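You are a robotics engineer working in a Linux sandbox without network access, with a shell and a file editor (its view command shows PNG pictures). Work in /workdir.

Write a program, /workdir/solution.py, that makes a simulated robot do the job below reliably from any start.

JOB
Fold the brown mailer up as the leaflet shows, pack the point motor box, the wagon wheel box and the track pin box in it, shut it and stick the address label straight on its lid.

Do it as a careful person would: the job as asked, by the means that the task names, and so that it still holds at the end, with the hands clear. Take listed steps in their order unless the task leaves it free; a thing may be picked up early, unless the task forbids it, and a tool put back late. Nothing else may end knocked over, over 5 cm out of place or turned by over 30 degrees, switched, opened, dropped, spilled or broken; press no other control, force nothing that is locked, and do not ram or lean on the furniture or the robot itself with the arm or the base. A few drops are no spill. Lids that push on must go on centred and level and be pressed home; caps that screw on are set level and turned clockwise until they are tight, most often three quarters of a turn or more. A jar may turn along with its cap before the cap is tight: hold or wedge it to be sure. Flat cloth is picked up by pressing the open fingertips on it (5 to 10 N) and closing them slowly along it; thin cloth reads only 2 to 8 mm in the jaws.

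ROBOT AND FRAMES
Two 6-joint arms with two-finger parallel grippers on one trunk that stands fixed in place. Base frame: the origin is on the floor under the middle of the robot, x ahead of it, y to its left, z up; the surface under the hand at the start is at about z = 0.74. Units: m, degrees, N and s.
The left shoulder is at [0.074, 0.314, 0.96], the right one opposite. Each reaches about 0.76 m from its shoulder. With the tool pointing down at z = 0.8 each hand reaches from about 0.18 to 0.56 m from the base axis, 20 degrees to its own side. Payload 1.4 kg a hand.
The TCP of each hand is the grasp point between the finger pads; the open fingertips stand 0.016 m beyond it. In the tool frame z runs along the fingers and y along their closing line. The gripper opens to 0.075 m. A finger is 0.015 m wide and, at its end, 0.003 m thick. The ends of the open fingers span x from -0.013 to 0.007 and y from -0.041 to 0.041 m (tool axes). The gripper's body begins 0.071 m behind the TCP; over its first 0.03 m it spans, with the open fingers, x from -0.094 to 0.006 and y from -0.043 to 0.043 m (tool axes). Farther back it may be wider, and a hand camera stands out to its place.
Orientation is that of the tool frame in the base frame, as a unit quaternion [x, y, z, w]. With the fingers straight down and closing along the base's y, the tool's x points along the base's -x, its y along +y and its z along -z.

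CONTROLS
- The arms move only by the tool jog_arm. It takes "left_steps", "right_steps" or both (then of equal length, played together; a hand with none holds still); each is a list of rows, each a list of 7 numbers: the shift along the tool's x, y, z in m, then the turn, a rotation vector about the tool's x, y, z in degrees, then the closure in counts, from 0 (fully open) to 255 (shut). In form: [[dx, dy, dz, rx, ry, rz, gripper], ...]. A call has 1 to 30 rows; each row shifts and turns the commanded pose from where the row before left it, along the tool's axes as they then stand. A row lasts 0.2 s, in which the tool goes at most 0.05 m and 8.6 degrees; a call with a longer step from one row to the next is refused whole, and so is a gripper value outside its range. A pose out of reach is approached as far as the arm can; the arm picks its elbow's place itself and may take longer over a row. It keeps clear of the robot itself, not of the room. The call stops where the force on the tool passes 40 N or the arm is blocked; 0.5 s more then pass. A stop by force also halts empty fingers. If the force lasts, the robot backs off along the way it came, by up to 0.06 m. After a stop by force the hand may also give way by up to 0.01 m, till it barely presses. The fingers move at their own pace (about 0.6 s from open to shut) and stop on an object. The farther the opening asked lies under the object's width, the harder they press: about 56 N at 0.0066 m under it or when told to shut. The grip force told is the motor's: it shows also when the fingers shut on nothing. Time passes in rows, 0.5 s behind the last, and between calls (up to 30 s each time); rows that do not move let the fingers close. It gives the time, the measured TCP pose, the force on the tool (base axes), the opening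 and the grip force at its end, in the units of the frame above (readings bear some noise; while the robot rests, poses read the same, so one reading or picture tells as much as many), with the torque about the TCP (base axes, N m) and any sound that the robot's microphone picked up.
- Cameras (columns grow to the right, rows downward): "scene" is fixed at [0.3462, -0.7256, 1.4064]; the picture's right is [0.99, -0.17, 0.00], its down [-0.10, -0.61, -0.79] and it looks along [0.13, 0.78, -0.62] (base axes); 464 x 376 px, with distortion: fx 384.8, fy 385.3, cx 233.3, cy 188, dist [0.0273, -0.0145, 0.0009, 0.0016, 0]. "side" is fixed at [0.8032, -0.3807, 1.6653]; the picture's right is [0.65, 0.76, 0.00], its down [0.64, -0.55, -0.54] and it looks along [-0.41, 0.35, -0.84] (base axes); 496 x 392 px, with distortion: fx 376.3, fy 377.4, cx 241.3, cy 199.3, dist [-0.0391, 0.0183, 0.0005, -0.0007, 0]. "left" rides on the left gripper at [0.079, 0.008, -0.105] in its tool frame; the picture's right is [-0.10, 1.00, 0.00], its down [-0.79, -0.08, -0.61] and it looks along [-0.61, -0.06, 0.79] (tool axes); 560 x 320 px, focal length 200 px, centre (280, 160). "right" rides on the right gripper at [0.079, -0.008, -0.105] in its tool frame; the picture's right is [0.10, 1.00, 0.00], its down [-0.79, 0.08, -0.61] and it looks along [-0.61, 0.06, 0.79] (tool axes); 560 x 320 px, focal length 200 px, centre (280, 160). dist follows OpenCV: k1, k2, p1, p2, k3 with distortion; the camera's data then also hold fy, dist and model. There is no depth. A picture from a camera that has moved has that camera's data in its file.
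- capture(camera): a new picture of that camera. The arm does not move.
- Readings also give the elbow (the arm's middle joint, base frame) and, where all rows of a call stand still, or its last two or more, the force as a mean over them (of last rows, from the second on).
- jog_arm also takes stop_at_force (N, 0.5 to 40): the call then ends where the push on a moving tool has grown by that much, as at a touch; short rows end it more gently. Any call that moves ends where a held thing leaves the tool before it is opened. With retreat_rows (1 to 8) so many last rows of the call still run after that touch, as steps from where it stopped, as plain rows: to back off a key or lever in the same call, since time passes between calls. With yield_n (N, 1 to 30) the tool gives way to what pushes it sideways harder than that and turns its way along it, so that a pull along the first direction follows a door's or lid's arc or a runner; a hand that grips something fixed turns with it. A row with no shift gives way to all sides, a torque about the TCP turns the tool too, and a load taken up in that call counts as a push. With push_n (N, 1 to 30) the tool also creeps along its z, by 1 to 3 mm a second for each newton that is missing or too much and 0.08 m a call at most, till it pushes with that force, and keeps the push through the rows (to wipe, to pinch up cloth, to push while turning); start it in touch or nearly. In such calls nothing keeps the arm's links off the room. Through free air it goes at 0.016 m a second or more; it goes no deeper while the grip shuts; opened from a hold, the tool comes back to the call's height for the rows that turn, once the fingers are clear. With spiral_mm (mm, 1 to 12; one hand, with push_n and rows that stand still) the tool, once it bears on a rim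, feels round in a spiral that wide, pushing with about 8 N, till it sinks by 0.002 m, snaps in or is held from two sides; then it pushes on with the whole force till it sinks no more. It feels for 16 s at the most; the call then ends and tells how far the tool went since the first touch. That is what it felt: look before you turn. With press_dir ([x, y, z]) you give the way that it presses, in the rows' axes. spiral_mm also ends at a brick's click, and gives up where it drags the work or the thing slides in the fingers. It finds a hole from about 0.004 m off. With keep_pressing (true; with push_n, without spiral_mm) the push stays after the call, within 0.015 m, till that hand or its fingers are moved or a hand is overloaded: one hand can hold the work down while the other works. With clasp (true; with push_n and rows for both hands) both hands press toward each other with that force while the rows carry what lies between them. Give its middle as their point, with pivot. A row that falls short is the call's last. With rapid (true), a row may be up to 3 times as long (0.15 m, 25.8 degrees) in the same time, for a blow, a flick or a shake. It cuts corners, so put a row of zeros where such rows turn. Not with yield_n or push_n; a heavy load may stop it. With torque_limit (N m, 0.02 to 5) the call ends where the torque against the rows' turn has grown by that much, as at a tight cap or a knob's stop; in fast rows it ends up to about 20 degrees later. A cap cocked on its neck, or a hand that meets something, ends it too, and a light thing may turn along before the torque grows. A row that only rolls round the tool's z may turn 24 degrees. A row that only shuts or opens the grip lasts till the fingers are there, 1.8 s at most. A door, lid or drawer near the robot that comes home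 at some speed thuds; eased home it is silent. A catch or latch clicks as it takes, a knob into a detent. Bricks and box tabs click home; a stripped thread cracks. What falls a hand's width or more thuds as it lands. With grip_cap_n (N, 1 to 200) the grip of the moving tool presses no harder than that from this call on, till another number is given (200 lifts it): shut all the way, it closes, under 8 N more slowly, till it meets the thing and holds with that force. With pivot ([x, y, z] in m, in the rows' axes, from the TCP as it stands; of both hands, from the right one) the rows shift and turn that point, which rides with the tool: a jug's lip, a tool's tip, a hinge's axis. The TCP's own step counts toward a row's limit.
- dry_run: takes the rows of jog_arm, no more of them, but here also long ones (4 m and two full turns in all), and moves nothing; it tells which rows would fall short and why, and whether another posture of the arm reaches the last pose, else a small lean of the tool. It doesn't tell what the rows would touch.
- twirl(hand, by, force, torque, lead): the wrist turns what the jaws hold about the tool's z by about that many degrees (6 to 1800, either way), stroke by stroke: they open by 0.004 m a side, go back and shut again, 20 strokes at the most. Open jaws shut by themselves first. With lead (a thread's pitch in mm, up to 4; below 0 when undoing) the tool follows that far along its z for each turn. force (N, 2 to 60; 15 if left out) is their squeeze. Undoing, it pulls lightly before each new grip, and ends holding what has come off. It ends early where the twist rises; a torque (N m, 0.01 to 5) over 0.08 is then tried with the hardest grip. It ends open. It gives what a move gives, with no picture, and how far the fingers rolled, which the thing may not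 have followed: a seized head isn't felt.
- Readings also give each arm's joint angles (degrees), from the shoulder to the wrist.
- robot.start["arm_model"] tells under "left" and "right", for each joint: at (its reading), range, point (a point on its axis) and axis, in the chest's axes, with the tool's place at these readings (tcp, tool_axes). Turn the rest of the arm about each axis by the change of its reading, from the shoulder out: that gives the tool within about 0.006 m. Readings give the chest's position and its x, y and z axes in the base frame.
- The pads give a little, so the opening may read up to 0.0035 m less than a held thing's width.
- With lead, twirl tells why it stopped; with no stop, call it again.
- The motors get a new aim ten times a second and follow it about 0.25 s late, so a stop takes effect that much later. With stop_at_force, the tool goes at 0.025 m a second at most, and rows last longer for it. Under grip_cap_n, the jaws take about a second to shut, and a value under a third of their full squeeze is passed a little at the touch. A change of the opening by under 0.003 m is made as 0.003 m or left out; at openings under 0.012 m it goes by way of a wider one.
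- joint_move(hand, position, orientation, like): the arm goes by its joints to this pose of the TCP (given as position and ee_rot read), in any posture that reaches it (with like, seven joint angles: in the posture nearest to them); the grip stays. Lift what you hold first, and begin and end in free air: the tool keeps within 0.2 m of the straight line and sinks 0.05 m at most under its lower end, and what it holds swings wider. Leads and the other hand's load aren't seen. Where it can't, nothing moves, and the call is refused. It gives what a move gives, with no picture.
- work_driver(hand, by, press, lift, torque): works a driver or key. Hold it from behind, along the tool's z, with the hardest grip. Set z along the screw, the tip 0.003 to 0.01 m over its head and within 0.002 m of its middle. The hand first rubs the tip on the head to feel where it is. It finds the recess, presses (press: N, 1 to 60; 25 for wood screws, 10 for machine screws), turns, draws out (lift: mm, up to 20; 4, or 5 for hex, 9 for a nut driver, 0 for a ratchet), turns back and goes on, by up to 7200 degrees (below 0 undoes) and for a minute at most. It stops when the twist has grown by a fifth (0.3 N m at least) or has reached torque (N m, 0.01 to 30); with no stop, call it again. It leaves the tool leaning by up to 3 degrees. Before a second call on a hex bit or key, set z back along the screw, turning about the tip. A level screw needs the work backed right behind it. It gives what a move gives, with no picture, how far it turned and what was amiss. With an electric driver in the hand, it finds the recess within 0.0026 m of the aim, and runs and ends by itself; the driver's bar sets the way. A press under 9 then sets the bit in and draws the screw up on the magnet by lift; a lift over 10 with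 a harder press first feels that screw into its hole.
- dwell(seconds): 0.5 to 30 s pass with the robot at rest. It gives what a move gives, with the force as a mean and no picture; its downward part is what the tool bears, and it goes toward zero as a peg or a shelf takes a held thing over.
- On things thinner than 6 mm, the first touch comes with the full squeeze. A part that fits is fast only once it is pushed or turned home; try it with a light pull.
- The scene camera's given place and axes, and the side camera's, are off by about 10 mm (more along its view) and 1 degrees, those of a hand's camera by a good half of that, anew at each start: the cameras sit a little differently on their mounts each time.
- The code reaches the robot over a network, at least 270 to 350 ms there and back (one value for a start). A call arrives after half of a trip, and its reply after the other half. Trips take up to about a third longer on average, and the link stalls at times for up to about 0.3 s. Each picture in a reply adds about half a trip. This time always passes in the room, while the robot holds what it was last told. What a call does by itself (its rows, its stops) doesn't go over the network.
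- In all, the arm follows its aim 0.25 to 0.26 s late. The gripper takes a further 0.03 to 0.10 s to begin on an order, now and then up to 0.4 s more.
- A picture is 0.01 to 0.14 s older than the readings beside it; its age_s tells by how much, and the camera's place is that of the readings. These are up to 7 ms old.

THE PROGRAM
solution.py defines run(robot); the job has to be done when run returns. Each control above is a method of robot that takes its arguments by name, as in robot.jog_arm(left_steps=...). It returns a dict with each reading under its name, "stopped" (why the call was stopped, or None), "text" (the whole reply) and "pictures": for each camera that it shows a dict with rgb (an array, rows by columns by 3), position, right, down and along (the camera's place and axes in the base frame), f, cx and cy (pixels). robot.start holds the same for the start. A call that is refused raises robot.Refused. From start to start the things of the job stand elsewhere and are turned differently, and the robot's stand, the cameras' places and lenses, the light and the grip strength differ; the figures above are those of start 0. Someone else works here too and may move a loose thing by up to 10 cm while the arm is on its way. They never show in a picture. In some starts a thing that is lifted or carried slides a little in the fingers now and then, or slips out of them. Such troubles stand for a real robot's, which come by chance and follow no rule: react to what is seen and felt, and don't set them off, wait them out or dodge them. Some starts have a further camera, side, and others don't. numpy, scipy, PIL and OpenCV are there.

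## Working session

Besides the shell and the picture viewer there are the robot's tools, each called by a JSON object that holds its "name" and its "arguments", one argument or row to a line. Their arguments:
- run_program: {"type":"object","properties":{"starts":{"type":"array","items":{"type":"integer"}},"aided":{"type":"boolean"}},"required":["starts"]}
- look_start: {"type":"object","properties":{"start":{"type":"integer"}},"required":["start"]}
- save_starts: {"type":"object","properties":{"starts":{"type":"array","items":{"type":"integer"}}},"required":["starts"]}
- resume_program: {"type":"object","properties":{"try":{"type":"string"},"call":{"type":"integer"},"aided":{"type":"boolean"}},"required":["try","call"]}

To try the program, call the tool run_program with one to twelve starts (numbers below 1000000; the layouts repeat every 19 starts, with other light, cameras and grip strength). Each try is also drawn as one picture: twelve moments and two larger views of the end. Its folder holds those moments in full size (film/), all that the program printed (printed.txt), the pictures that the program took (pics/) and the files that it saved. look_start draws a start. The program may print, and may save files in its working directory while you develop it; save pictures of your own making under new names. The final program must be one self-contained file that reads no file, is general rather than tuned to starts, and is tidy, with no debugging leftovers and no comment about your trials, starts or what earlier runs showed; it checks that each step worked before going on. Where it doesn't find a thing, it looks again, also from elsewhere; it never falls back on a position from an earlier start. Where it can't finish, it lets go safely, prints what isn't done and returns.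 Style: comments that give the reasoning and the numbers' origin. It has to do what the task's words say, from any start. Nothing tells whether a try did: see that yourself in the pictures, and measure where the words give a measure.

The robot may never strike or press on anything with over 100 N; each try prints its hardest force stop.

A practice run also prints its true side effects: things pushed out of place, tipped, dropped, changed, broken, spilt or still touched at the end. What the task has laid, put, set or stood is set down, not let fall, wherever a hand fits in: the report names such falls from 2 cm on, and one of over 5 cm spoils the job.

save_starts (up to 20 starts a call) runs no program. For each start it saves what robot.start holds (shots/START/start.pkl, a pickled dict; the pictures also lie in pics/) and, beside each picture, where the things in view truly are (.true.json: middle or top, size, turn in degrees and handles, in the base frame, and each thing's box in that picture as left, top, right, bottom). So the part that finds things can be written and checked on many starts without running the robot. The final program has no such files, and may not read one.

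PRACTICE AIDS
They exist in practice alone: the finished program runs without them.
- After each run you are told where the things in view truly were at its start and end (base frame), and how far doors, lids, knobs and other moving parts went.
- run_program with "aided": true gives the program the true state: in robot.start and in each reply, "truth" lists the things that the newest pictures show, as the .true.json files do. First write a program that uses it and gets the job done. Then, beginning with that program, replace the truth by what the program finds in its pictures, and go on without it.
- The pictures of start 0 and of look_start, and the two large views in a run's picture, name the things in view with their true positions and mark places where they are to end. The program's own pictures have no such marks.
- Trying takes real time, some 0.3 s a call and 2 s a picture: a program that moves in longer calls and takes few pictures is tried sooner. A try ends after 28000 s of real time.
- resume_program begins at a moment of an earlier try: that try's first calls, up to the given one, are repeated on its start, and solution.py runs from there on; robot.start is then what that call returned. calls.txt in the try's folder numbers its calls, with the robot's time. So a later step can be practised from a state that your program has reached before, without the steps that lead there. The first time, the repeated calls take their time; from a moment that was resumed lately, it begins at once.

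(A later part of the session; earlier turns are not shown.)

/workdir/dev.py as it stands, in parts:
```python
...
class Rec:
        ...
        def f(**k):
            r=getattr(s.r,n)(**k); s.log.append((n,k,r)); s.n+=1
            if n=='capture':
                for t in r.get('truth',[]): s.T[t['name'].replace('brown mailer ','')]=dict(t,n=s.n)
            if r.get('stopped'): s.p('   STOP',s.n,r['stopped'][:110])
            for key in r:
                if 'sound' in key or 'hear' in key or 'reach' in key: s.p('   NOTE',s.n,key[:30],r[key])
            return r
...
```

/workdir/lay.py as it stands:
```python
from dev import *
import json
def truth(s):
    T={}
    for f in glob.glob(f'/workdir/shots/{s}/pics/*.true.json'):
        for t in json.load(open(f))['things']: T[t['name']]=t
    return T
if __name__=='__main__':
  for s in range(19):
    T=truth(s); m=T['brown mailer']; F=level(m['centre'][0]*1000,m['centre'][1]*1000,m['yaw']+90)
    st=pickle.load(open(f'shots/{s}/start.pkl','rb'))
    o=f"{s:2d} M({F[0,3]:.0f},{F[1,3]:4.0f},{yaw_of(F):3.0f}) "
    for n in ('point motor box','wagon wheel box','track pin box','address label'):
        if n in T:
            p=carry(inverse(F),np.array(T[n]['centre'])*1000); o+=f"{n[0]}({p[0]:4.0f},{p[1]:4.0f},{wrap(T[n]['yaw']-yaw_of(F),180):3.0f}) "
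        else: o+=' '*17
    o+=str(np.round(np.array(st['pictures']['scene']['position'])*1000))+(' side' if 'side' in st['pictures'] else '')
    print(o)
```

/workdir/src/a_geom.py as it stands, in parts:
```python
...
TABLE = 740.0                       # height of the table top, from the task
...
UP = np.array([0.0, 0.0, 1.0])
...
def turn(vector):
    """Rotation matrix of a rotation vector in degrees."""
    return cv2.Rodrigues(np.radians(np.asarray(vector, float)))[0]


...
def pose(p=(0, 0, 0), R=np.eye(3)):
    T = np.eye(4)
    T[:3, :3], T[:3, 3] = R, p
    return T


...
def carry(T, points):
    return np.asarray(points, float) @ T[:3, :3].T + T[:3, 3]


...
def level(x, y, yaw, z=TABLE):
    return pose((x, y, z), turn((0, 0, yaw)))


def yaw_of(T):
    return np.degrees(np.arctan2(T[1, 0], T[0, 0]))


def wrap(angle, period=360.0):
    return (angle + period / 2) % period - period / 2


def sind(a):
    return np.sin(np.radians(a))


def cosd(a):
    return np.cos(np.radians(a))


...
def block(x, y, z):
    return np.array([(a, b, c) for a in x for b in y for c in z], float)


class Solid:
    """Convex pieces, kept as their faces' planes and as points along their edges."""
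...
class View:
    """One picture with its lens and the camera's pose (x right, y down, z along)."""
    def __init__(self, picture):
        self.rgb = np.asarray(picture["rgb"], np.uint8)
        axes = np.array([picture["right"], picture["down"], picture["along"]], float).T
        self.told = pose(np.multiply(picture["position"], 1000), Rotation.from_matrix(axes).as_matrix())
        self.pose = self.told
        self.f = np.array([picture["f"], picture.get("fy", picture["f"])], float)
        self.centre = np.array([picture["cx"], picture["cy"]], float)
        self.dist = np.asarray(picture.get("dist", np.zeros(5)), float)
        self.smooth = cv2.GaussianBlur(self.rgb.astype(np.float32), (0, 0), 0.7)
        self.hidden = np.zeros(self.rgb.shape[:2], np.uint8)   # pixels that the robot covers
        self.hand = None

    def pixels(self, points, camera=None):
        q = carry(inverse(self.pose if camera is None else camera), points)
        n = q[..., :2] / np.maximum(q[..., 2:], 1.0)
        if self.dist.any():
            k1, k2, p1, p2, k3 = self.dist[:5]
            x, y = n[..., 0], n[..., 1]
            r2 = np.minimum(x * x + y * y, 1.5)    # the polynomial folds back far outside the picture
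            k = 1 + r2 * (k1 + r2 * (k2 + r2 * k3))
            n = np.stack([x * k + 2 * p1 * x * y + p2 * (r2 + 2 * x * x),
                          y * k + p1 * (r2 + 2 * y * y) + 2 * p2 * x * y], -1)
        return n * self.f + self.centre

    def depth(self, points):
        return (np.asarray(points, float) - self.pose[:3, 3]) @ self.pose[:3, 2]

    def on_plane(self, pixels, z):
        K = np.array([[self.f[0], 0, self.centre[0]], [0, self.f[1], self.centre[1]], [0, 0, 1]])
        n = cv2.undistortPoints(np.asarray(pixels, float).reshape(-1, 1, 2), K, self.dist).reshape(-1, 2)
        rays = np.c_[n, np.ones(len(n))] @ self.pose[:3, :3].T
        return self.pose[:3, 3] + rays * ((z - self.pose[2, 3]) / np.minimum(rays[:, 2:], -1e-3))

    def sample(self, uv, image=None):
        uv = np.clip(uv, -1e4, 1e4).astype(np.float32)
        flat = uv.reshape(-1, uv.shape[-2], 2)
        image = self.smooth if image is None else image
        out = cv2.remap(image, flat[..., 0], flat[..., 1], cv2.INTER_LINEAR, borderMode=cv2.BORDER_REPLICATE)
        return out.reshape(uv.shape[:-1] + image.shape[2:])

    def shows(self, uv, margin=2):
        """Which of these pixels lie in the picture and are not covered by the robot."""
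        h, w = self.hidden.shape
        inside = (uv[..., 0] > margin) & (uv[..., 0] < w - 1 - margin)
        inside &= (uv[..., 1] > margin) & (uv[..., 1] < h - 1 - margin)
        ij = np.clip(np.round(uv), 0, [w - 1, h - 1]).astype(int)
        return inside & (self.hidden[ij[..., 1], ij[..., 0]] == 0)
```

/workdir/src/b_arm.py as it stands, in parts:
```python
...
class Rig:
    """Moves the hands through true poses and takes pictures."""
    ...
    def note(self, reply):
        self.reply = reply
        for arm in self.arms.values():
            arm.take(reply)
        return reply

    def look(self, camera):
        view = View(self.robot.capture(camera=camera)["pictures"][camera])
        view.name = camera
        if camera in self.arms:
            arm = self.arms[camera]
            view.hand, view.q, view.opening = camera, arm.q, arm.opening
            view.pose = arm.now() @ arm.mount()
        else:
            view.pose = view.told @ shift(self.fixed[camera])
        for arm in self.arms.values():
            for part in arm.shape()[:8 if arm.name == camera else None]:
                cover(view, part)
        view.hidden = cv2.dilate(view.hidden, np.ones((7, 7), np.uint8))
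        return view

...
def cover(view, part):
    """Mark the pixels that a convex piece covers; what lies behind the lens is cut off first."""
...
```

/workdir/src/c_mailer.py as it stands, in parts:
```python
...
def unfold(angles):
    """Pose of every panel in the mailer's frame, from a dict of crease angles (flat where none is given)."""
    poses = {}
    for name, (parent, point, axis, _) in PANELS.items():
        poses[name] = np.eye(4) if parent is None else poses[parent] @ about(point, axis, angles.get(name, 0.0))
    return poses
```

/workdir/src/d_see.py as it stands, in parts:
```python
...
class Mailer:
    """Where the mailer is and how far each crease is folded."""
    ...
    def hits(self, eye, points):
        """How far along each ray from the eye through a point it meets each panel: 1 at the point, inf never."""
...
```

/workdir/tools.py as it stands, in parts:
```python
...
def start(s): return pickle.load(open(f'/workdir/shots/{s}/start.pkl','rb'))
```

View /workdir/v/a.png

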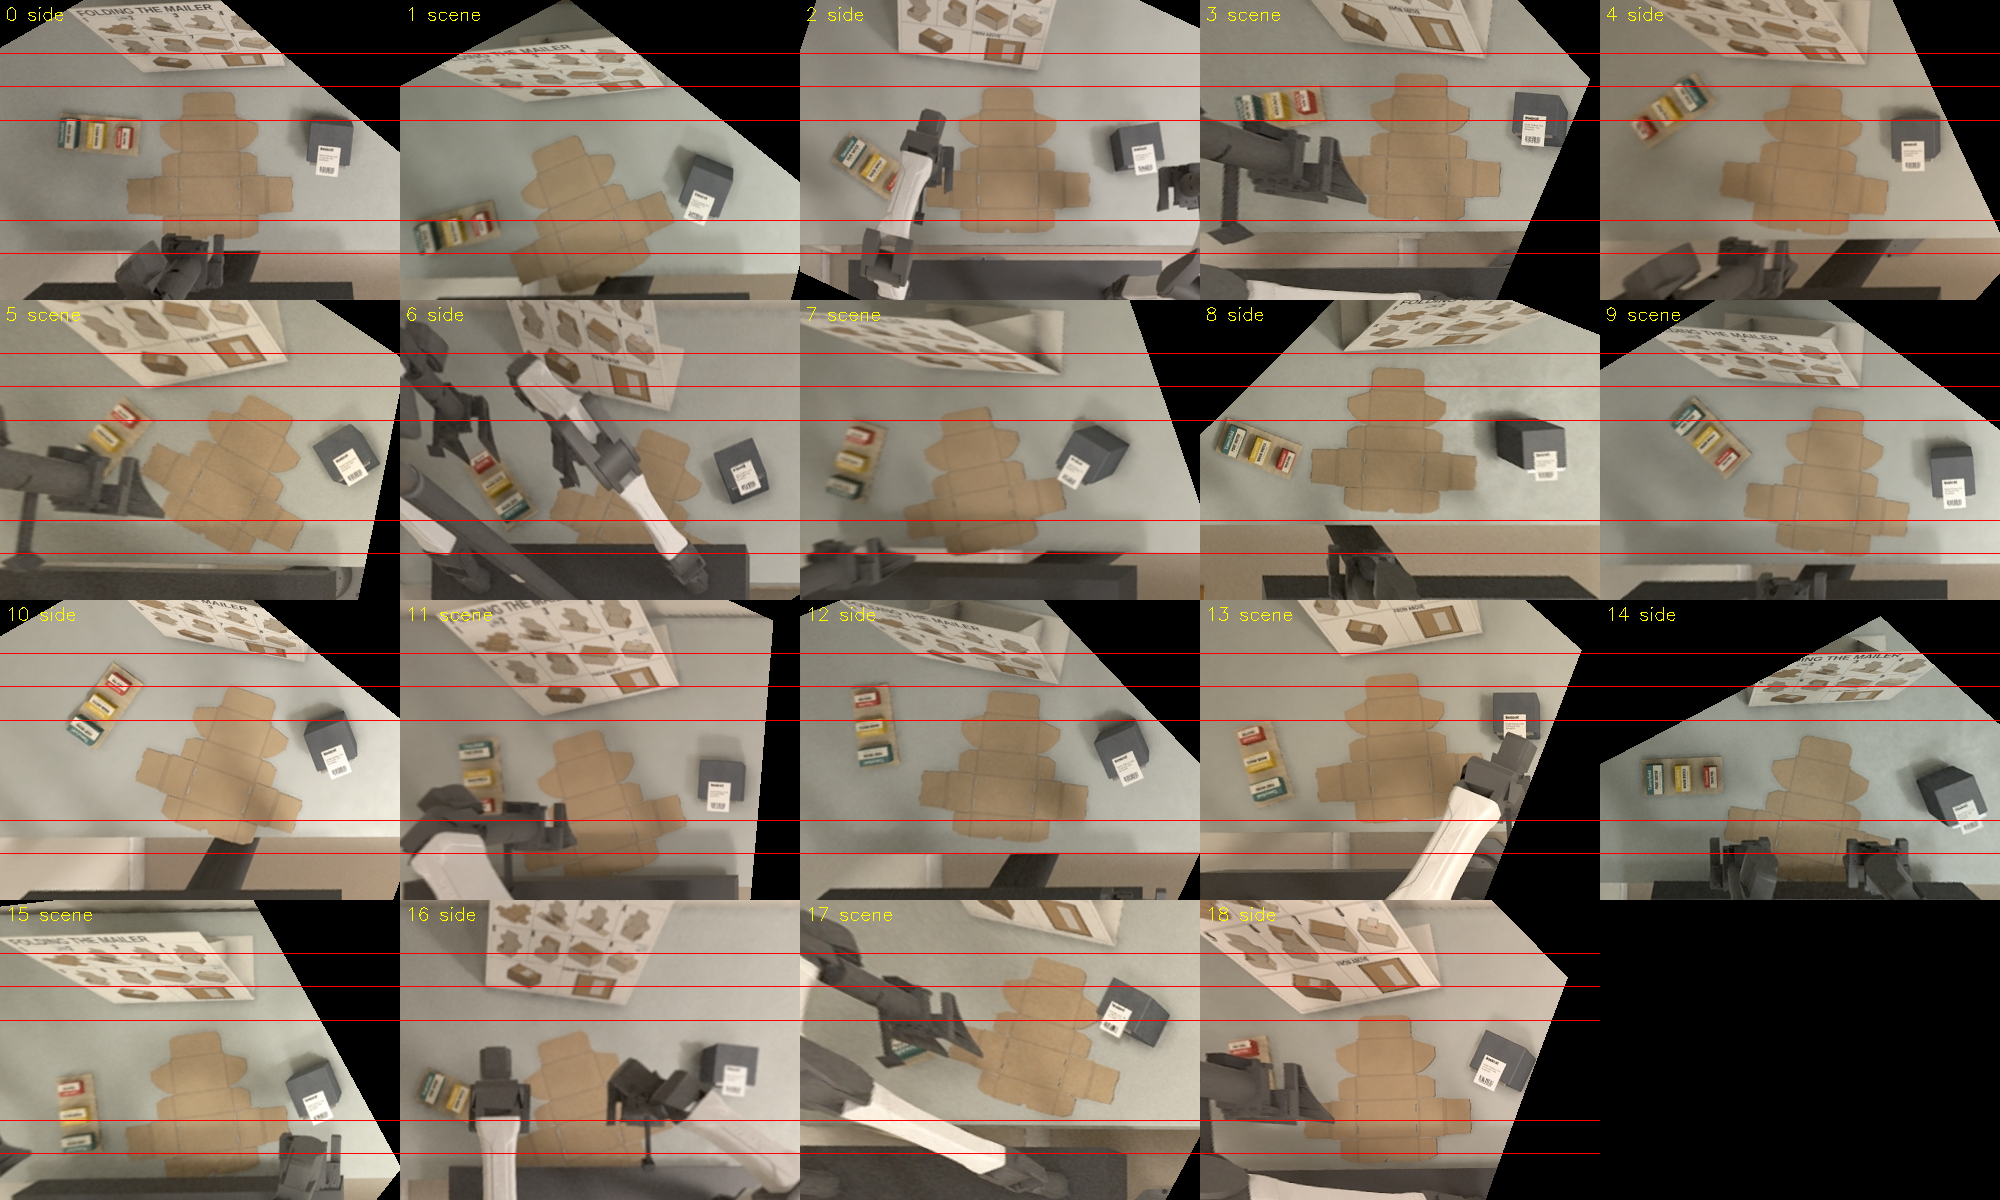

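```bash
cd /workdir; cat > t20.py <<'E'
from ops import *
import glob
seen={}
for r in ('005','028','049','054'):
    L=pickle.load(open(f'runs/{r}_start0/log.pkl','rb'))
    for n,k,rep in L:
        for t in rep.get('truth',[]):
            if 'mailer' not in t['name'] or 'leaf' in t['name']: seen[t['name']]={a:b for a,b in t.items() if a not in('box','name')}
for k,v in seen.items(): print(k,v)
t=[]
for n,c in ((16,'scene'),(7,'scene'),(12,'side'),(15,'scene'),(14,'right'),(6,'right')):
    st=pickle.load(open(f'shots/{n}/start.pkl','rb')); im=np.array(st['pictures'][c]['rgb'],np.uint8); t.append(cv2.resize(im,(500,400)))
cv2.imwrite('v/a.png',np.vstack([np.hstack(t[:3]),np.hstack(t[3:])])[...,::-1])
E
python3 t20.py; grep -ho "mailer leaflet[^;]*" runs/*/printed.txt runs/*/calls.txt | sort | uniq -c | head
```

```text
point motor box {'centre': [0.573, 0.393, 0.754], 'size': [0.085, 0.05, 0.017], 'yaw': -5.0, 'tilt': 0, 'foot_top_z': [0.746, 0.763]}
wagon wheel box {'centre': [0.565, 0.311, 0.754], 'size': [0.075, 0.045, 0.016], 'yaw': -5.0, 'tilt': 0, 'foot_top_z': [0.746, 0.762]}
track pin box {'centre': [0.557, 0.229, 0.754], 'size': [0.06, 0.04, 0.016], 'yaw': -5.0, 'tilt': 0, 'foot_top_z': [0.746, 0.762]}
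address label {'centre': [0.507, -0.368, 0.815], 'size': [0.06, 0.08, 0.0], 'yaw': -97.0, 'tilt': 0, 'foot_top_z': [0.814, 0.816]}
label feeder {'centre': [0.55, -0.373, 0.777], 'size': [0.12, 0.118, 0.075], 'yaw': -97.0, 'tilt': 0, 'foot_top_z': [0.74, 0.815]}
order board {'centre': [0.565, 0.313, 0.743], 'size': [0.11, 0.24, 0.006], 'yaw': -5.0, 'tilt': 0, 'foot_top_z': [0.74, 0.746]}
```

View /workdir/v/a.png

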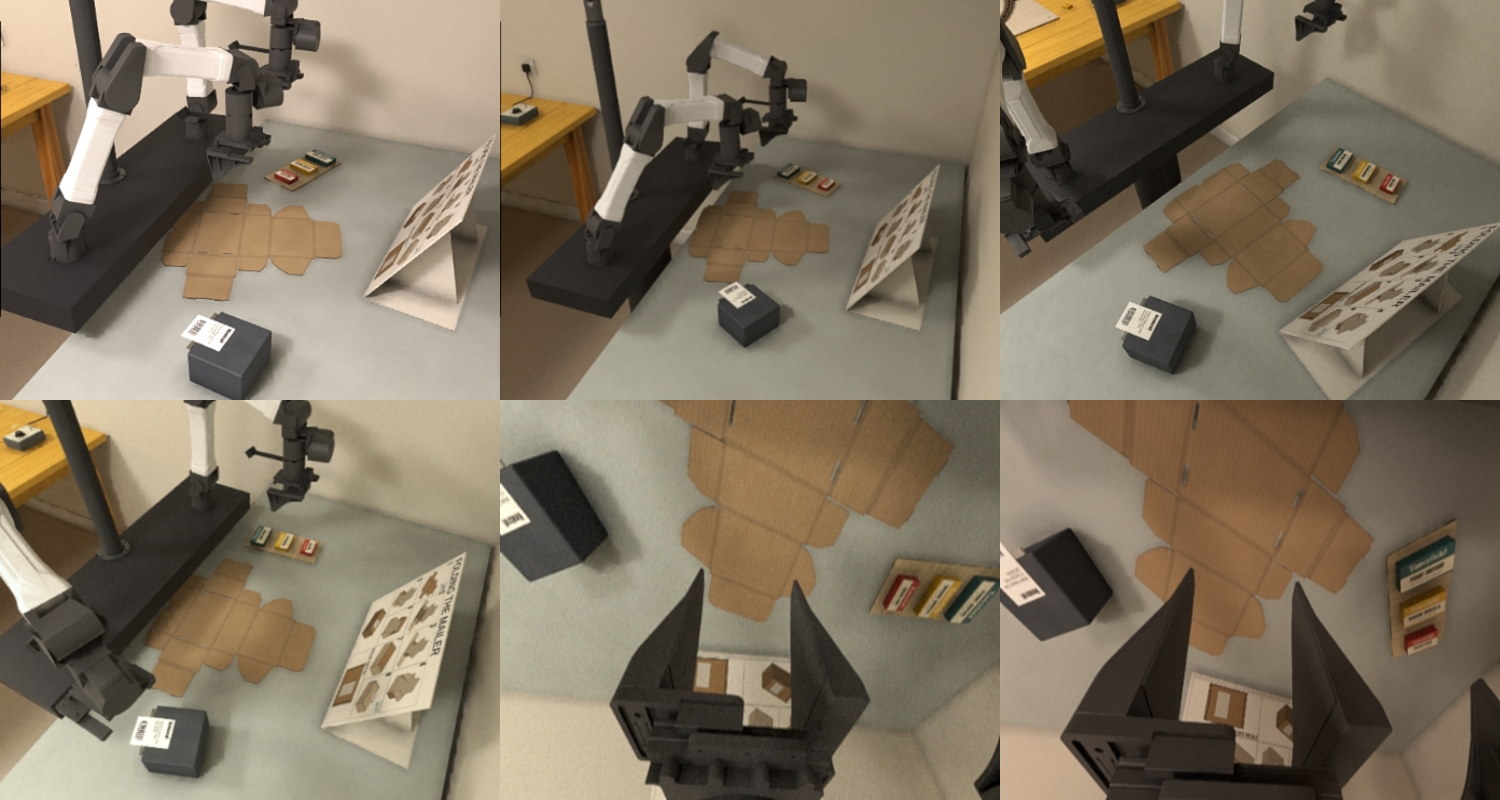

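```bash
cd /workdir
cat > data.py <<'E'
"""views (calibrated) + truth from the old start-0 logs"""
from ops import *
def views(run,cams=None):
    o=pickle.load(open('/workdir/runs/005_start0/ck_cal.pkl','rb'))[1]; rig=o['rig']
    for a in rig.arms.values(): a.errors[20]-=2
    L=pickle.load(open(f'/workdir/runs/{run}_start0/log.pkl','rb')); T={}
    for i,(n,k,r) in enumerate(L):
        if 'right_position' in r: rig.note(r)
        if n=='capture':
            for t in r.get('truth',[]): T[t['name']]=dict(t,n=i)
            if cams and k['camera'] not in cams: continue
            rig.robot=type('R',(),{'capture':staticmethod(lambda camera:r)}); v=rig.look(k['camera']); v.i=i; v.T=dict(T); yield v
E
cat > t21.py <<'E'
from data import *
V=list(views('005')); t=[]
from scipy.optimize import minimize
def rect(v,p,step=2.):
    g=np.stack(np.meshgrid(np.arange(340,-30,-step),np.arange(250,-250,-step),indexing='ij'),-1)
    T=level(p[0],p[1],p[2])@pose(R=turn((0,-p[3],0))); uv=v.pixels(carry(T,np.concatenate([g,0*g[...,:1]],-1)))
    return v.sample(uv),v.shows(uv)&(v.depth(carry(T,np.concatenate([g,0*g[...,:1]],-1)))>50)
p=[748,-35,0,60]
V=[v for v in V if rect(v,p)[1].mean()>.35]; print([(v.name,v.i) for v in V])
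def cost(p):
    R=[rect(v,[p[0],-35,p[1],p[2]],4.) for v in V]; c=0
    G=[cv2.GaussianBlur(r[0][...,2],(0,0),1.5)-cv2.GaussianBlur(r[0][...,2],(0,0),8) for r in R]
    for i in range(len(V)):
        for k in range(i):
            m=R[i][1]&R[k][1]; m[:12]=0; m[-10:]=0; m[:,:15]=0; m[:,-15:]=0
            if m.sum()>300: c-=np.corrcoef(G[i][m],G[k][m])[0,1]
    return c
r=min((minimize(cost,[748,0,t],method='Nelder-Mead',options=dict(initial_simplex=np.array([748,0,t])+np.r_[np.zeros((1,3)),np.diag([10,3,4])],xatol=.1,fatol=.001)) for t in (55,62,70)),key=lambda r:r.fun); print(r.x,r.fun)
p=[r.x[0],-35,r.x[1],r.x[2]]
R=[rect(v,p,.5) for v in V]; S=np.array([np.where(m[...,None],i,np.nan) for i,m in R],np.float32); im=np.ascontiguousarray(np.nan_to_num(np.nanmedian(S,0)).astype(np.uint8))
for u in range(0,340,50): cv2.putText(im,f'-{u}',(0,(340-u)*2+4),0,.5,(255,0,0))
for y in range(-200,201,50): cv2.putText(im,f'|{y}',((250-y)*2-2,730),0,.5,(255,0,0))
cv2.imwrite('v/a.png',im[...,::-1])
E
python3 t21.py 2>&1 | grep -v Warn
```

```text
[('right', 4), ('right', 13), ('right', 22), ('left', 26), ('left', 35), ('left', 38), ('left', 44), ('scene', 46), ('side', 47)]
[750.8   1.6  60. ] -31.14786520958443
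```

View /workdir/v/a.png

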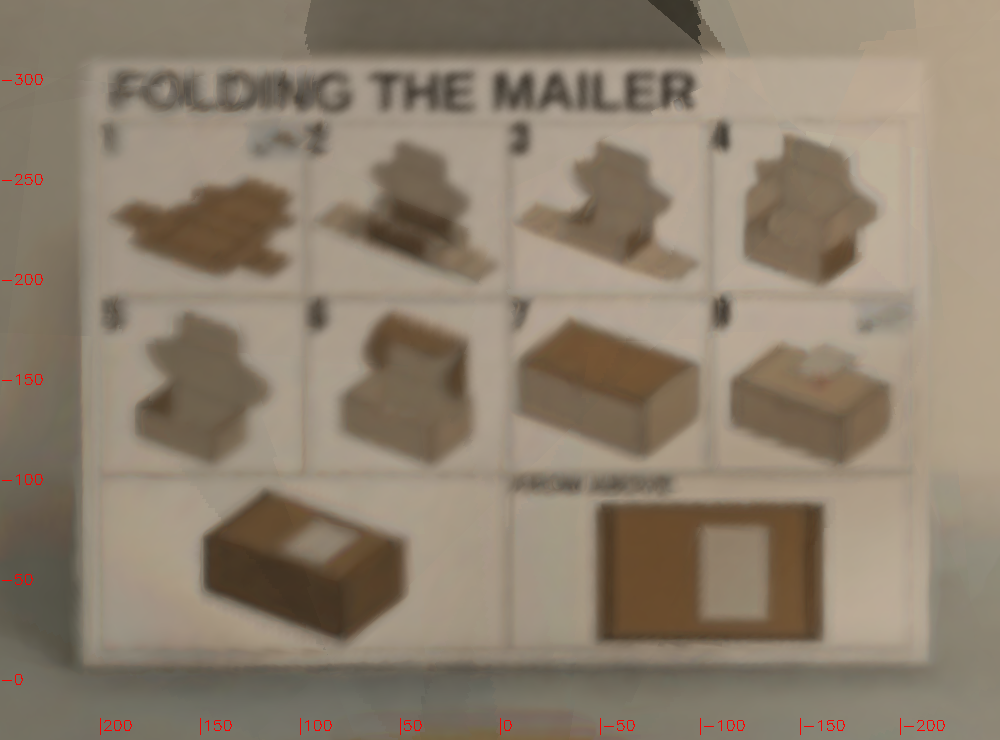

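```bash
cd /workdir; cat > t22.py <<'E'
from data import *
from lay import truth
t=[]
g=np.stack(np.meshgrid(np.arange(70,-70,-.7),np.arange(135,-135,-.7),indexing='ij'),-1)
for n in range(19):
    T=truth(n); st=pickle.load(open(f'shots/{n}/start.pkl','rb')); best=None
    if 'wagon wheel box' not in T: continue
    m=T['wagon wheel box']; F=level(m['centre'][0]*1000,m['centre'][1]*1000,m['yaw'],762)
    v=View(st['pictures']['left']); uv=v.pixels(carry(F,np.concatenate([g,0*g[...,:1]],-1)))
    if v.shows(uv).mean()>.8 and n not in (): t.append(v.sample(uv,v.rgb))
print(len(t)); t=t[:9]
while len(t)<9: t.append(0*t[0])
A=np.vstack([np.hstack(t[i:i+3]) for i in (0,3,6)])
V=[v for v in views('070',('left',))][:14]
B=np.hstack([v.rgb[::-1,::-1][:,90:476] for v in (V[1],V[5],V[12])])
cv2.imwrite('v/a.png',np.vstack([A,B])[...,::-1])
E
python3 t22.py
```

```text
19
```

View /workdir/v/a.png

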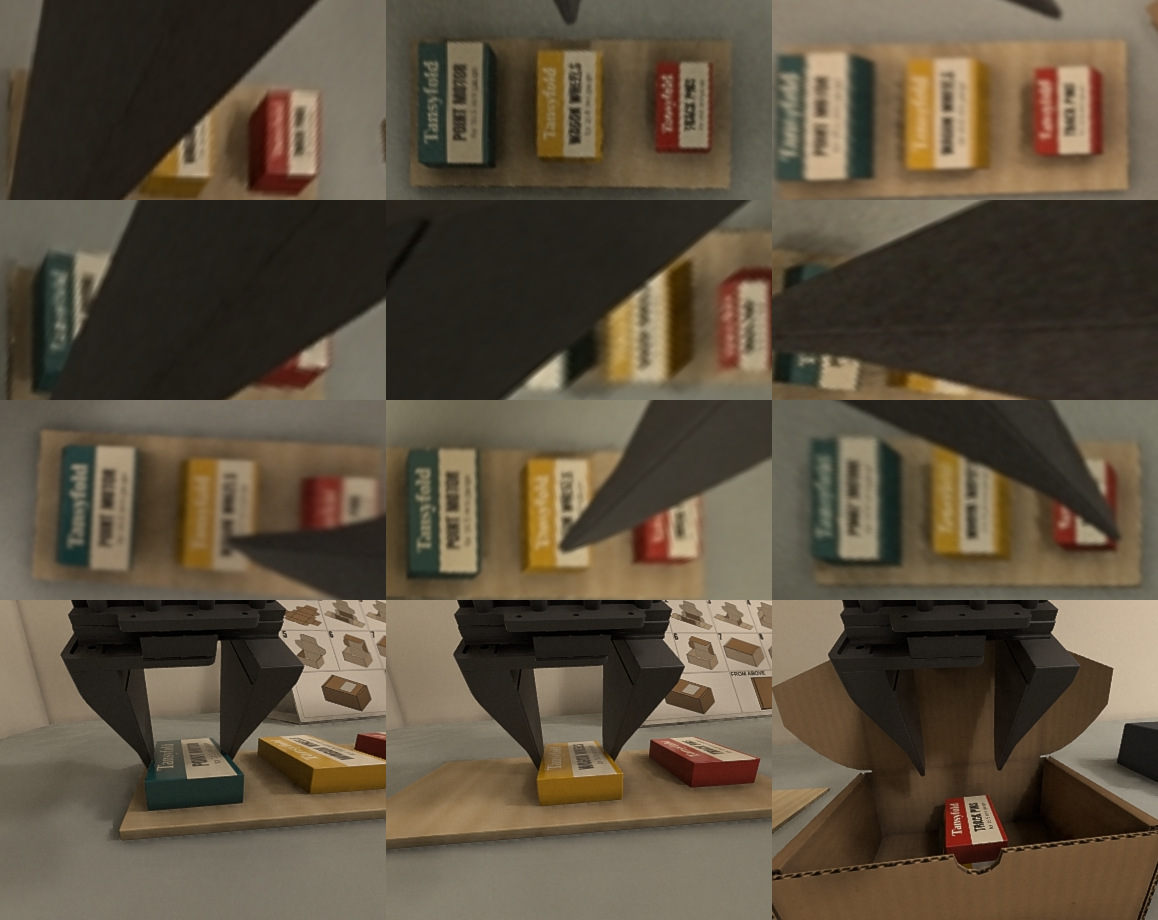

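```bash
cd /workdir; cat > t23.py <<'E'
from ops import *
from lay import truth
import collections
S=collections.defaultdict(list); g=np.stack(np.meshgrid(np.arange(300,650,10.),np.arange(-500,500,10.),[740.]),-1).reshape(-1,3)
for n in range(19):
    T=truth(n); st=pickle.load(open(f'shots/{n}/start.pkl','rb'))
    rig=Rig(type('R',(),{'start':st,'capture':staticmethod(lambda camera:st)}))
    fr=lambda k,z,a=0:level(T[k]['centre'][0]*1000,T[k]['centre'][1]*1000,T[k]['yaw']+a,z)
    for c in st['pictures']:
        v=rig.look(c)
        def col(P,f=np.median):
            uv=v.pixels(P); ok=v.shows(uv)&(v.depth(P)>30)
            return f(np.log(v.sample(uv[None])[0][ok]+3),axis=0) if ok.mean()>.3 else None
        uv=v.pixels(g); ok=v.shows(uv)&(v.depth(g)>30); X=np.log(v.sample(uv[None])[0][ok]+3); red=X[:,0]-X[:,2]; lo=np.percentile(red,25)
        ref=np.median(X[abs(red-lo)<.06],0); S['ref'].append((ref[0]-ref[1],ref[2]-ref[1],ref[1]))
        def add(k,P,f=np.median):
            x=col(P,f)
            if x is not None: x=x-ref; S[k].append((x[0]-x[1],x[2]-x[1],x[1]))
        G=lambda a,b,cx=0,cy=0:np.stack(np.meshgrid(np.linspace(-a,a,9)+cx,np.linspace(-b,b,9)+cy,[0]),-1).reshape(-1,3)
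        add('card',carry(fr('brown mailer',743,90),G(100,60,90)))
        add('table l',G(60,40,480,520)+(0,0,740)); add('table r',G(60,40,330,-560)+(0,0,740))
        add('label',carry(fr('address label',815,90),G(12,12,5))); add('feeder',carry(fr('address label',815,90),G(10,25,72)))
        for k,key in (('point motor box',lambda x:x[:,1]-x[:,0]),('wagon wheel box',lambda x:x[:,1]-x[:,2]),('track pin box',lambda x:x[:,0]-x[:,1])):
            if k in T: add(k,carry(fr(k,760),G(35,30)),lambda x,axis:np.median(x[np.argsort(-key(x))[:10]],0))
        if 'wagon wheel box' in T: add('board',carry(fr('wagon wheel box',746),np.r_[G(4,30,46,-80),G(4,30,-46,-80)]))
np.set_printoptions(precision=2)
for k,v in S.items(): print(f'{k:16s}',len(v),*np.percentile(v,(8,50,92),axis=0).T)
E
python3 t23.py
```

```text
ref              76 [0.01 0.04 0.08] [-0.18 -0.14 -0.09] [4.69 4.89 5.06]
card             74 [0.19 0.21 0.22] [-0.27 -0.25 -0.23] [-0.38 -0.22 -0.09]
table l          58 [0.   0.01 0.03] [-0.05 -0.03 -0.01] [-0.39 -0.19 -0.04]
label            52 [-0.02  0.02  0.03] [0.01 0.03 0.07] [0.16 0.44 0.54]
feeder           55 [-0.03 -0.02 -0.  ] [0.04 0.1  0.11] [-0.82 -0.65 -0.18]
point motor box  57 [-0.37 -0.22 -0.05] [-0.08 -0.03  0.  ] [-1.33 -0.76 -0.3 ]
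wagon wheel box  59 [0.16 0.26 0.3 ] [-1.36 -0.89 -0.3 ] [-0.75 -0.36  0.  ]
track pin box    58 [0.27 0.64 0.98] [-0.38 -0.21 -0.1 ] [-1.43 -0.87 -0.22]
board            60 [0.02 0.09 0.16] [-0.2  -0.13 -0.02] [-0.41 -0.21 -0.08]
table r          31 [-0.02 -0.01 -0.  ] [0.01 0.03 0.04] [0.22 0.3  0.4 ]
```

```bash
cd /workdir; python3 - <<'E'
p='src/a_geom.py'; s=open(p).read()
s=s.replace("""        self.hand = None

""","""        self.hand = None

    def balance(self, grey):
        \"\"\"Note, as logarithms, how much redder, bluer and brighter each pixel is than the table's grey.\"\"\"
        r, g, b = np.moveaxis(np.log(self.smooth + 3) - np.float32(grey), -1, 0)
        self.red, self.blue, self.light = r - g, b - g, g

    def table_grey(self):
        \"\"\"The table's colour under this camera's cast: most of the top is bare, and the rest is mostly redder.\"\"\"
        top = block(range(300, 650, 10), range(-500, 500, 10), [TABLE])
        colours = np.log(self.sample(self.pixels(top[self.sees(top)])[None])[0] + 3)
        redness = colours[:, 0] - colours[:, 2]
        return np.median(colours[abs(redness - np.percentile(redness, 25)) < 0.06], axis=0)

""")
s=s.replace("""        return inside & (self.hidden[ij[..., 1], ij[..., 0]] == 0)
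""","""        return inside & (self.hidden[ij[..., 1], ij[..., 0]] == 0)

    def sees(self, points):
        return (self.depth(points) > 25) & self.shows(self.pixels(points))
""")
i=s.index("    def on_plane"); k=s.index("    def sample"); s=s[:i]+s[k:]
open(p,'w').write(s)
p='src/b_arm.py'; s=open(p).read()
s=s.replace("""        view.hidden = cv2.dilate(view.hidden, np.ones((7, 7), np.uint8))
""","""        cover(view, STAND.pieces[0])
        view.hidden = cv2.dilate(view.hidden, np.ones((7, 7), np.uint8))
        if not hasattr(self, "greys"): self.greys = {}
        if camera not in self.greys:
            self.greys[camera] = view.table_grey()
        view.balance(self.greys[camera])
""")
open(p,'w').write(s)
E
cat > src/d2_things.py <<'E'


# ---------------------------------------------------------------- seeing the other things

def marks(points, facing, weight):
    """Rows of a template: a point, the side that it is seen from, and whether the thing's look is expected there."""
    points = np.reshape(points, (-1, 3))
    return np.c_[points, np.broadcast_to(facing, points.shape), np.broadcast_to(weight, len(points))]


def slab_marks(length, width, height, depths, middle=0.0):
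    """Template of a block whose top is at z = 0: points just inside and outside its outline, at several depths."""
    rows = []
    for out, half, span in (((1, 0, 0), length, width), ((-1, 0, 0), length, width),
                            ((0, 1, 0), width, length), ((0, -1, 0), width, length)):
        out = np.array(out, float)
        edge = out * half / 2 + np.outer(np.linspace(-0.42, 0.42, 7), np.cross(UP, out) * span) + (middle, 0, 0)
        for d in depths:
            # The outline runs along the foot of a side that faces the camera, and along the top of the others.
            rows += [marks(edge - d * out, UP, 1), marks(edge + d * out, -out, -1),
                     marks(edge + d * out - height * UP, out, -1), marks(edge - (height - min(d, height / 2)) * UP, out, 1)]
    return np.vstack(rows)


def ramp(x, width):
    return np.clip(x / width, -1, 1).astype(np.float32)


def brown(view):
    """Card is 0.46 redder than blue by the table's measure, the board 0.3; the dark and the boxes are left out."""
    return ramp(np.minimum.reduce([view.red - view.blue - 0.2, 0.6 - view.red, view.light + 1.6]), 0.12)


class Thing:
    """A thing that is found by its look; its frame lies in the middle of its top unless said otherwise."""

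    def __init__(self, name, likeness, template, solid, top, region, yaws, size=None):
        self.name, self.likeness, self.template, self.solid, self.size = name, likeness, template, Solid(solid), size
        self.top, self.region, self.yaws, self.frame = top, region, yaws, None

    def agreement(self, views, images, places, template):
        """For places (x, y, yaw, z): how much speaks for each in the views, and how much was in sight to judge by."""
        c, s = cosd(places[:, 2:3]), sind(places[:, 2:3])
        X, facing = (np.stack([c * x - s * y, s * x + c * y, z + 0 * c], -1) for x, y, z in (template.T[:3], template.T[3:6]))
        X += places[:, None, [0, 1, 3]]
        score, support = np.zeros((2, len(places)))
        for view, image in zip(views, images):
            uv = view.pixels(X)
            seen = view.shows(uv) & (view.depth(X) > 25) & (((view.pose[:3, 3] - X) * facing).sum(-1) > 0)
            score += (seen * view.sample(uv, image)) @ template[:, 6]
            support += seen @ abs(template[:, 6])
        return score, support

    def climb(self, views, images, place, steps, rounds):
        """Step to the best neighbouring place, with steps that halve whenever none is better."""
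        moves = np.unique(np.stack(np.meshgrid(*[(-1, 0, 1)] * 4), -1).reshape(-1, 4) * steps, axis=0)
        for _ in range(4 * rounds):
            score, support = self.agreement(views, images, place + moves, self.template)
            best = score.argmax()
            place = place + moves[best]
            if not moves[best].any():
                moves, rounds = moves / 2, rounds - 1
                if not rounds:
                    break
        return score[best], support[best], place

    def find(self, views, near=None, rise=0.0, least=0.45):
        """Look near a frame, or else all over; with `rise` the height is sought too. Says if it was seen."""
        images = [self.likeness(v) for v in views]
        if near is None:
            x0, x1, y0, y1 = self.region
            spots = block(range(x0, x1, 10), range(y0, y1, 10), [0]) @ np.eye(3, 4) + (0, 0, 0, self.top)
            spots = spots[self.agreement(views, images, spots, marks((0, 0, 0), UP, 1))[0] > 0] if self.size else spots[::3]
            places = (spots[:, None] + np.outer(self.yaws, (0, 0, 1, 0))).reshape(-1, 4)
            few = self.template[::1 + len(self.template) // 70]
            score = np.concatenate([[]] + [self.agreement(views, images, places[i:i + 3000], few)[0] for i in range(0, len(places), 3000)])
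            seeds = places[np.argsort(-score)[:40:4]]
        else:
            seeds = [np.r_[near[:2, 3], yaw_of(near), near[2, 3]]]
        tries = [self.climb(views, images, seed, (6, 6, 6, 0), 1) for seed in seeds]
        if not tries:
            return False
        score, support, place = self.climb(views, images, max(tries, key=lambda t: t[0])[2], (3, 3, 3, rise), 5)
        self.quality = score / max(support, 0.4 * abs(self.template[:, 6]).sum())
        if self.quality > least:
            self.frame = level(*place)
        return self.quality > least


def box(name, size, likeness):
    """A box has one colour, but for a white band along the right half of its top."""
    length, width, height = size
    template = slab_marks(*size, (1, 3, 7))
    template[(template[:, 5] > 0) & (template[:, 1] < 0.1 * width), 6] = 0
    band = block(np.linspace(-0.4, 0.4, 7) * length, (-0.3 * width, -0.05 * width), [0])
    template = np.r_[template[template[:, 6] != 0], marks(band, UP, -1), marks(band * (1, -1, 1) + (0, 0.1 * width, 0), UP, 1)]
    return Thing(name, likeness, template, [block((-length / 2, length / 2), (-width / 2, width / 2), (-height, 0))],
                 TABLE + BOARD + height, (150, 830, -330, 660), range(0, 360, 20), size)


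BOARD = 6.0         # thickness of the board that the boxes lie on
FEEDER = 75.0       # height of the label's feeder


def other_things():
    """The boxes, largest first, the label on its feeder, the board and the leaflet; measures are from pictures."""
    boxes = [box("point motor box", (85, 50, 17), lambda v: ramp(np.minimum(-0.15 - v.red, 0.3 - abs(v.blue)), 0.12)),
             box("wagon wheel box", (75, 45, 16), lambda v: ramp(np.minimum(-0.42 - v.blue - v.red, 0.55 - v.red), 0.25)),
             box("track pin box", (60, 40, 16), lambda v: ramp(v.red + 0.3 * v.blue - 0.4, 0.25))]
    # The white label's last 24 mm stand out over the near edge of the dark feeder.
    label = slab_marks(80, 60, 0, (0.7, 2, 6))
    label = np.r_[label[(label[:, 0] > -8) & ((label[:, 6] < 0) | (label[:, 5] > 0))],
                  marks(block((0, 30, 60, 90), (-48, 48), [0]), UP, -3), marks(block((60, 90), (-20, 20), [0]), UP, -3)]
    label = Thing("label", lambda v: ramp(np.exp(v.light) - 0.95, 0.5), label,
                  [block((-16, 102), (-60, 60), (-FEEDER, 0)), block((-41, 0), (-31, 31), (-2, 1))],
                  TABLE + FEEDER, (230, 680, -620, -120), range(-60, 61, 10), (80, 60, 0))
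    board = Thing("board", lambda v: ramp(np.maximum(v.red - v.blue - 0.15, -0.15 - v.red), 0.1), slab_marks(110, 240, BOARD, (3, 10)),
                  [block((-55, 55), (-120, 120), (-BOARD, 0))], TABLE + BOARD, (200, 780, 130, 600), range(0, 180, 10), (110, 240, BOARD))
    # The leaflet's frame is the middle of its foot; it leans at 60 degrees and has ten dark pictures in three rows.
    slope = turn((0, -60, 0))
    pictures = np.r_[block((140, 225), (-153, -52, 52, 153), [0]), block([55], (-85, 102), [0]), block([55], (-145, 80), [0])]
    paper = np.r_[block((188, 115), (-195, -98, 4, 104, 200), [0]), block((20, 55), (-190, -20, 25, 185), [0])]
    sheet = np.r_[marks(pictures @ slope.T, slope[:, 2], -1.5), marks(paper @ slope.T, slope[:, 2], 1)]
    leaflet = Thing("leaflet", lambda v: ramp(v.light - cv2.blur(v.light, (41, 41)), 0.15), sheet,
                    [np.r_[block((0, 165), (-212, 212), [0]), block([155], (-212, 212), [268])]], TABLE, (540, 950, -250, 250), range(-30, 31, 6))
    return boxes, label, board, leaflet


def mailer_thing(mailer):
    """The mailer in its present shape as a thing to look for: it is brown all over."""
    flat = block(range(-120, 310, 16), range(-232, 240, 16), [CARD])
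    on = np.isfinite(Mailer(np.eye(4)).hits(1e6 * UP, flat))
    points = np.vstack([carry(T, flat[on[:, k]]) for k, T in enumerate(unfold(mailer.angles).values())])
    return Thing("mailer", brown, marks(points, UP, 1), [points], TABLE, (180, 600, -250, 250), range(-45, 46, 5), (1, 1, 1))
E
cat > t24.py <<'E'
from ops import *
from lay import truth
for n in range(19):
    T=truth(n); st=pickle.load(open(f'shots/{n}/start.pkl','rb'))
    rig=Rig(type('R',(),{'start':st,'capture':staticmethod(lambda camera:st)}))
    V=[rig.look(c) for c in st['pictures']]
    boxes,label,board,leaf=other_things(); out=[]; t0=time.time()
    for th,key,a,per in [(mailer_thing(Mailer(np.eye(4))),'brown mailer',90,360),*[(b,b.name,0,180) for b in boxes],(label,'address label',90,360),(board,'wagon wheel box',0,180),(leaf,None,0,0)]:
        th.find(V,least=-1); F=th.frame
        if F is None: out.append('NONE'); continue
        t=T.get(key); e=np.r_[F[:2,3],yaw_of(F)] if not t else np.r_[F[:2,3]-np.array(t['centre'][:2])*1000,wrap(yaw_of(F)-t['yaw']-a,per)]
        out.append('%4.0f%4.0f%4.0f q%.2f'%(*e,th.quality))
    print('%2d'%n,'|'.join(out),'%.0f'%(time.time()-t0))
E
python3 t24.py
```

```text
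Traceback (most recent call last):
  File "/workdir/t24.py", line 8, in <module>
    for th,key,a,per in [(mailer_thing(Mailer(np.eye(4))),'brown mailer',90,360),*[(b,b.name,0,180) for b in boxes],(label,'address label',90,360),(board,'wagon wheel box',0,180),(leaf,None,0,0)]:
                          ~~~~~~~~~~~~^^^^^^^^^^^^^^^^^^^
  File "/workdir/src/d2_things.py", line 134, in mailer_thing
    return Thing("mailer", brown, marks(points, UP, 1), [points], TABLE, (180, 600, -250, 250), range(-45, 46, 5), (1, 1, 1))
  File "/workdir/src/d2_things.py", line 38, in __init__
    self.name, self.likeness, self.template, self.solid, self.size = name, likeness, template, Solid(solid), size
                                                                                               ~~~~~^^^^^^^
  File "/workdir/src/a_geom.py", line 109, in __init__
    hull = ConvexHull(piece)
  File "scipy/spatial/_qhull.pyx", line 2492, in scipy.spatial._qhull.ConvexHull.__init__
  File "scipy/spatial/_qhull.pyx", line 356, in scipy.spatial._qhull._Qhull.__init__
scipy.spatial._qhull.QhullError: QH6154 Qhull precision error: Initial simplex is flat (facet 1 is coplanar with the interior point)

While executing:  | qhull i Qt
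Options selected for Qhull 2020.2.r 2020/08/31:
  run-id 1956780215  incidence  Qtriangulate  _pre-merge  _zero-centrum
  _max-width 4.6e+02  Error-roundoff 4.1e-13  _one-merge 2.9e-12
  _near-inside 1.4e-11  Visible-distance 8.2e-13  U-max-coplanar 8.2e-13
  Width-outside 1.6e-12  _wide-facet 4.9e-12  _maxoutside 3.3e-12

The input to qhull appears to be less than 3 dimensional, or a
computation has overflowed.

Qhull could not construct a clearly convex simplex from points:
- p466(v4):   -40 -2.3e+02     3
- p365(v3):   -40 2.3e+02     3
- p292(v2): 3e+02   -72     3
- p96(v1): -1.2e+02   -88     3

The center point is coplanar with a facet, or a vertex is coplanar
with a neighboring facet.  The maximum round off error for
computing distances is 4.1e-13.  The center point, facets and distances
to the center point are as follows:

center point       24      -40        3

facet p365 p292 p96 distance=    0
facet p466 p292 p96 distance=    0
facet p466 p365 p96 distance=    0
facet p466 p365 p292 distance=    0

These points either have a maximum or minimum x-coordinate, or
they maximize the determinant for k coordinates.  Trial points
are first selected from points that maximize a coordinate.

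The min and max coordinates for each dimension are:
  0:      -120       296  difference=  416
  1:      -232       232  difference=  464
  2:         3         3  difference=    0

If the input should be full dimensional, you have several options that
may determine an initial simplex:
  - use 'QJ'  to joggle the input and make it full dimensional
  - use 'QbB' to scale the points to the unit cube
  - use 'QR0' to randomly rotate the input for different maximum points
  - use 'Qs'  to search all points for the initial simplex
  - use 'En'  to specify a maximum roundoff error less than 4.1e-13.
  - trace execution with 'T3' to see the determinant for each point.

If the input is lower dimensional:
  - use 'QJ' to joggle the input and make it full dimensional
  - use 'Qbk:0Bk:0' to delete coordinate k from the input.  You should
    pick the coordinate with the least range.  The hull will have the
    correct topology.
  - determine the flat containing the points, rotate the points
    into a coordinate plane, and delete the other coordinates.
  - add one or more points to make the input full dimensional.
```

```bash
cd /workdir; sed -i 's/marks(points, UP, 1), \[points\], TABLE/marks(points, UP, 1), SLABS["floor"].pieces, TABLE/' src/d2_things.py; python3 t24.py 2>&1 | tail -22
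```

```text
 0   -2  -0  -0 q0.86|  -1  26  19 q0.22| -43  12  87 q0.19| -22  31  85 q0.20|  -1   1  -3 q0.45|-190-186  10 q0.34| 747 -37   3 q0.92 2
 1  -27 -11  -0 q0.91| -41  -6  61 q0.21|  -3   8  -0 q0.29|  -4   8   0 q0.28| -12 -24  48 q0.27|  87-308  87 q0.29| 707  32   5 q0.69 2
 2   12  -4  -0 q0.88|NONE|  56 -38  50 q0.28|  23  -9 -19 q0.35|  -7  -2  -1 q0.47|  22   2   4 q0.39| 774  88  -8 q0.76 2
 3   -7   7   1 q0.89|  -7  -5  -7 q0.35|  -4 -30   2 q0.42| -10  44  21 q0.27| -13  12  -0 q0.47|  -5  16   5 q0.40| 790 -53  -7 q0.86 2
 4  -17   5   0 q0.79| -16   1   1 q0.40| -14  -2  -1 q0.31| -15  -1  -2 q0.28| -16   1   1 q0.40| -18   7  -1 q0.38| 778  11  -3 q0.83 2
 5   -6  -5   0 q0.83|   7  42 -77 q0.30| -60  93 -73 q0.35| -17  -6  46 q0.17|  -0  -1   2 q0.31| -15 -45 -82 q0.24| 726 -47  12 q0.73 2
 6    3  -0  -1 q0.94|  -3   8  -5 q0.28| -21 -11  13 q0.21|   5  14  -0 q0.37|   7 -20   0 q0.37|   3   7   1 q0.42| 666  18 -14 q0.78 2
 7    4 -16  -1 q0.81|NONE|NONE| -14 -29  22 q0.25| -10 -11  -2 q0.35| -13 -14  -5 q0.36| 705  38   1 q0.61 2
 8    4  14  -0 q0.83|   0  14  33 q0.18|   4  -0  -3 q0.26|   4   5 -15 q0.29|   2  -2  -5 q0.39| -86-276  -9 q0.32| 809 -20   4 q0.83 2
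 9    1  -7   1 q0.88|NONE|NONE|NONE|   2  -3  -1 q0.50|   1   0   2 q0.36| 708  28  -4 q0.72 1
10   -5  11  -0 q0.93|  -5  63  -9 q0.22|   9  17  51 q0.13|  22  12  22 q0.16| -11   6   1 q0.45|  -8  12  -0 q0.33| 817-103 -12 q0.72 2
11  -10   8   1 q0.89|   3  -3   9 q0.15|  -4 -32  78 q0.21|  -1  15  84 q0.27|  -8  12  -2 q0.28|  -8   7  -1 q0.32| 672 -35  14 q0.84 2
12  -19   2   0 q0.74|  -4 -44  -6 q0.29| -10  12  -1 q0.28|NONE| -22  -3  -0 q0.56| -12   5  -2 q0.33| 742   9 -12 q0.59 2
13   -8  12   0 q0.58| -26 -16  32 q0.19|NONE| -20  11 -34 q0.26| -12 -12   2 q0.40| -52-256  78 q0.28| 808 -55   5 q0.81 2
14   -9   5  -2 q0.92|  -1   4  72 q0.20|  -8  27  -1 q0.33|  -7  22   3 q0.37|  -7  -3  -3 q0.35|  -6   0  -1 q0.51| 658 -66   3 q0.81 2
15   -6  -1   0 q0.91|   1  -9  -8 q0.30| -35  -8  16 q0.24| -16  -5  10 q0.37|   3  -1  -0 q0.49| -11  -6   1 q0.36| 652  58   3 q0.90 2
16   -2   6  -1 q0.85|NONE|NONE|NONE|   2  16   3 q0.28|  67-307 -56 q0.31| 674 123 -10 q0.78 2
17   12  12   1 q0.80|NONE|NONE|  13  36  31 q0.24|  17  17   5 q0.41|-346 226  69 q0.21| 873-128  -8 q0.70 1
18   -4  -3  -1 q0.85| -36 -46  16 q0.21|  11 -33  82 q0.29|  -7 -23  -5 q0.37|  -1  -1   1 q0.36|-132-276  81 q0.35| 662  74   7 q0.63 2
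```

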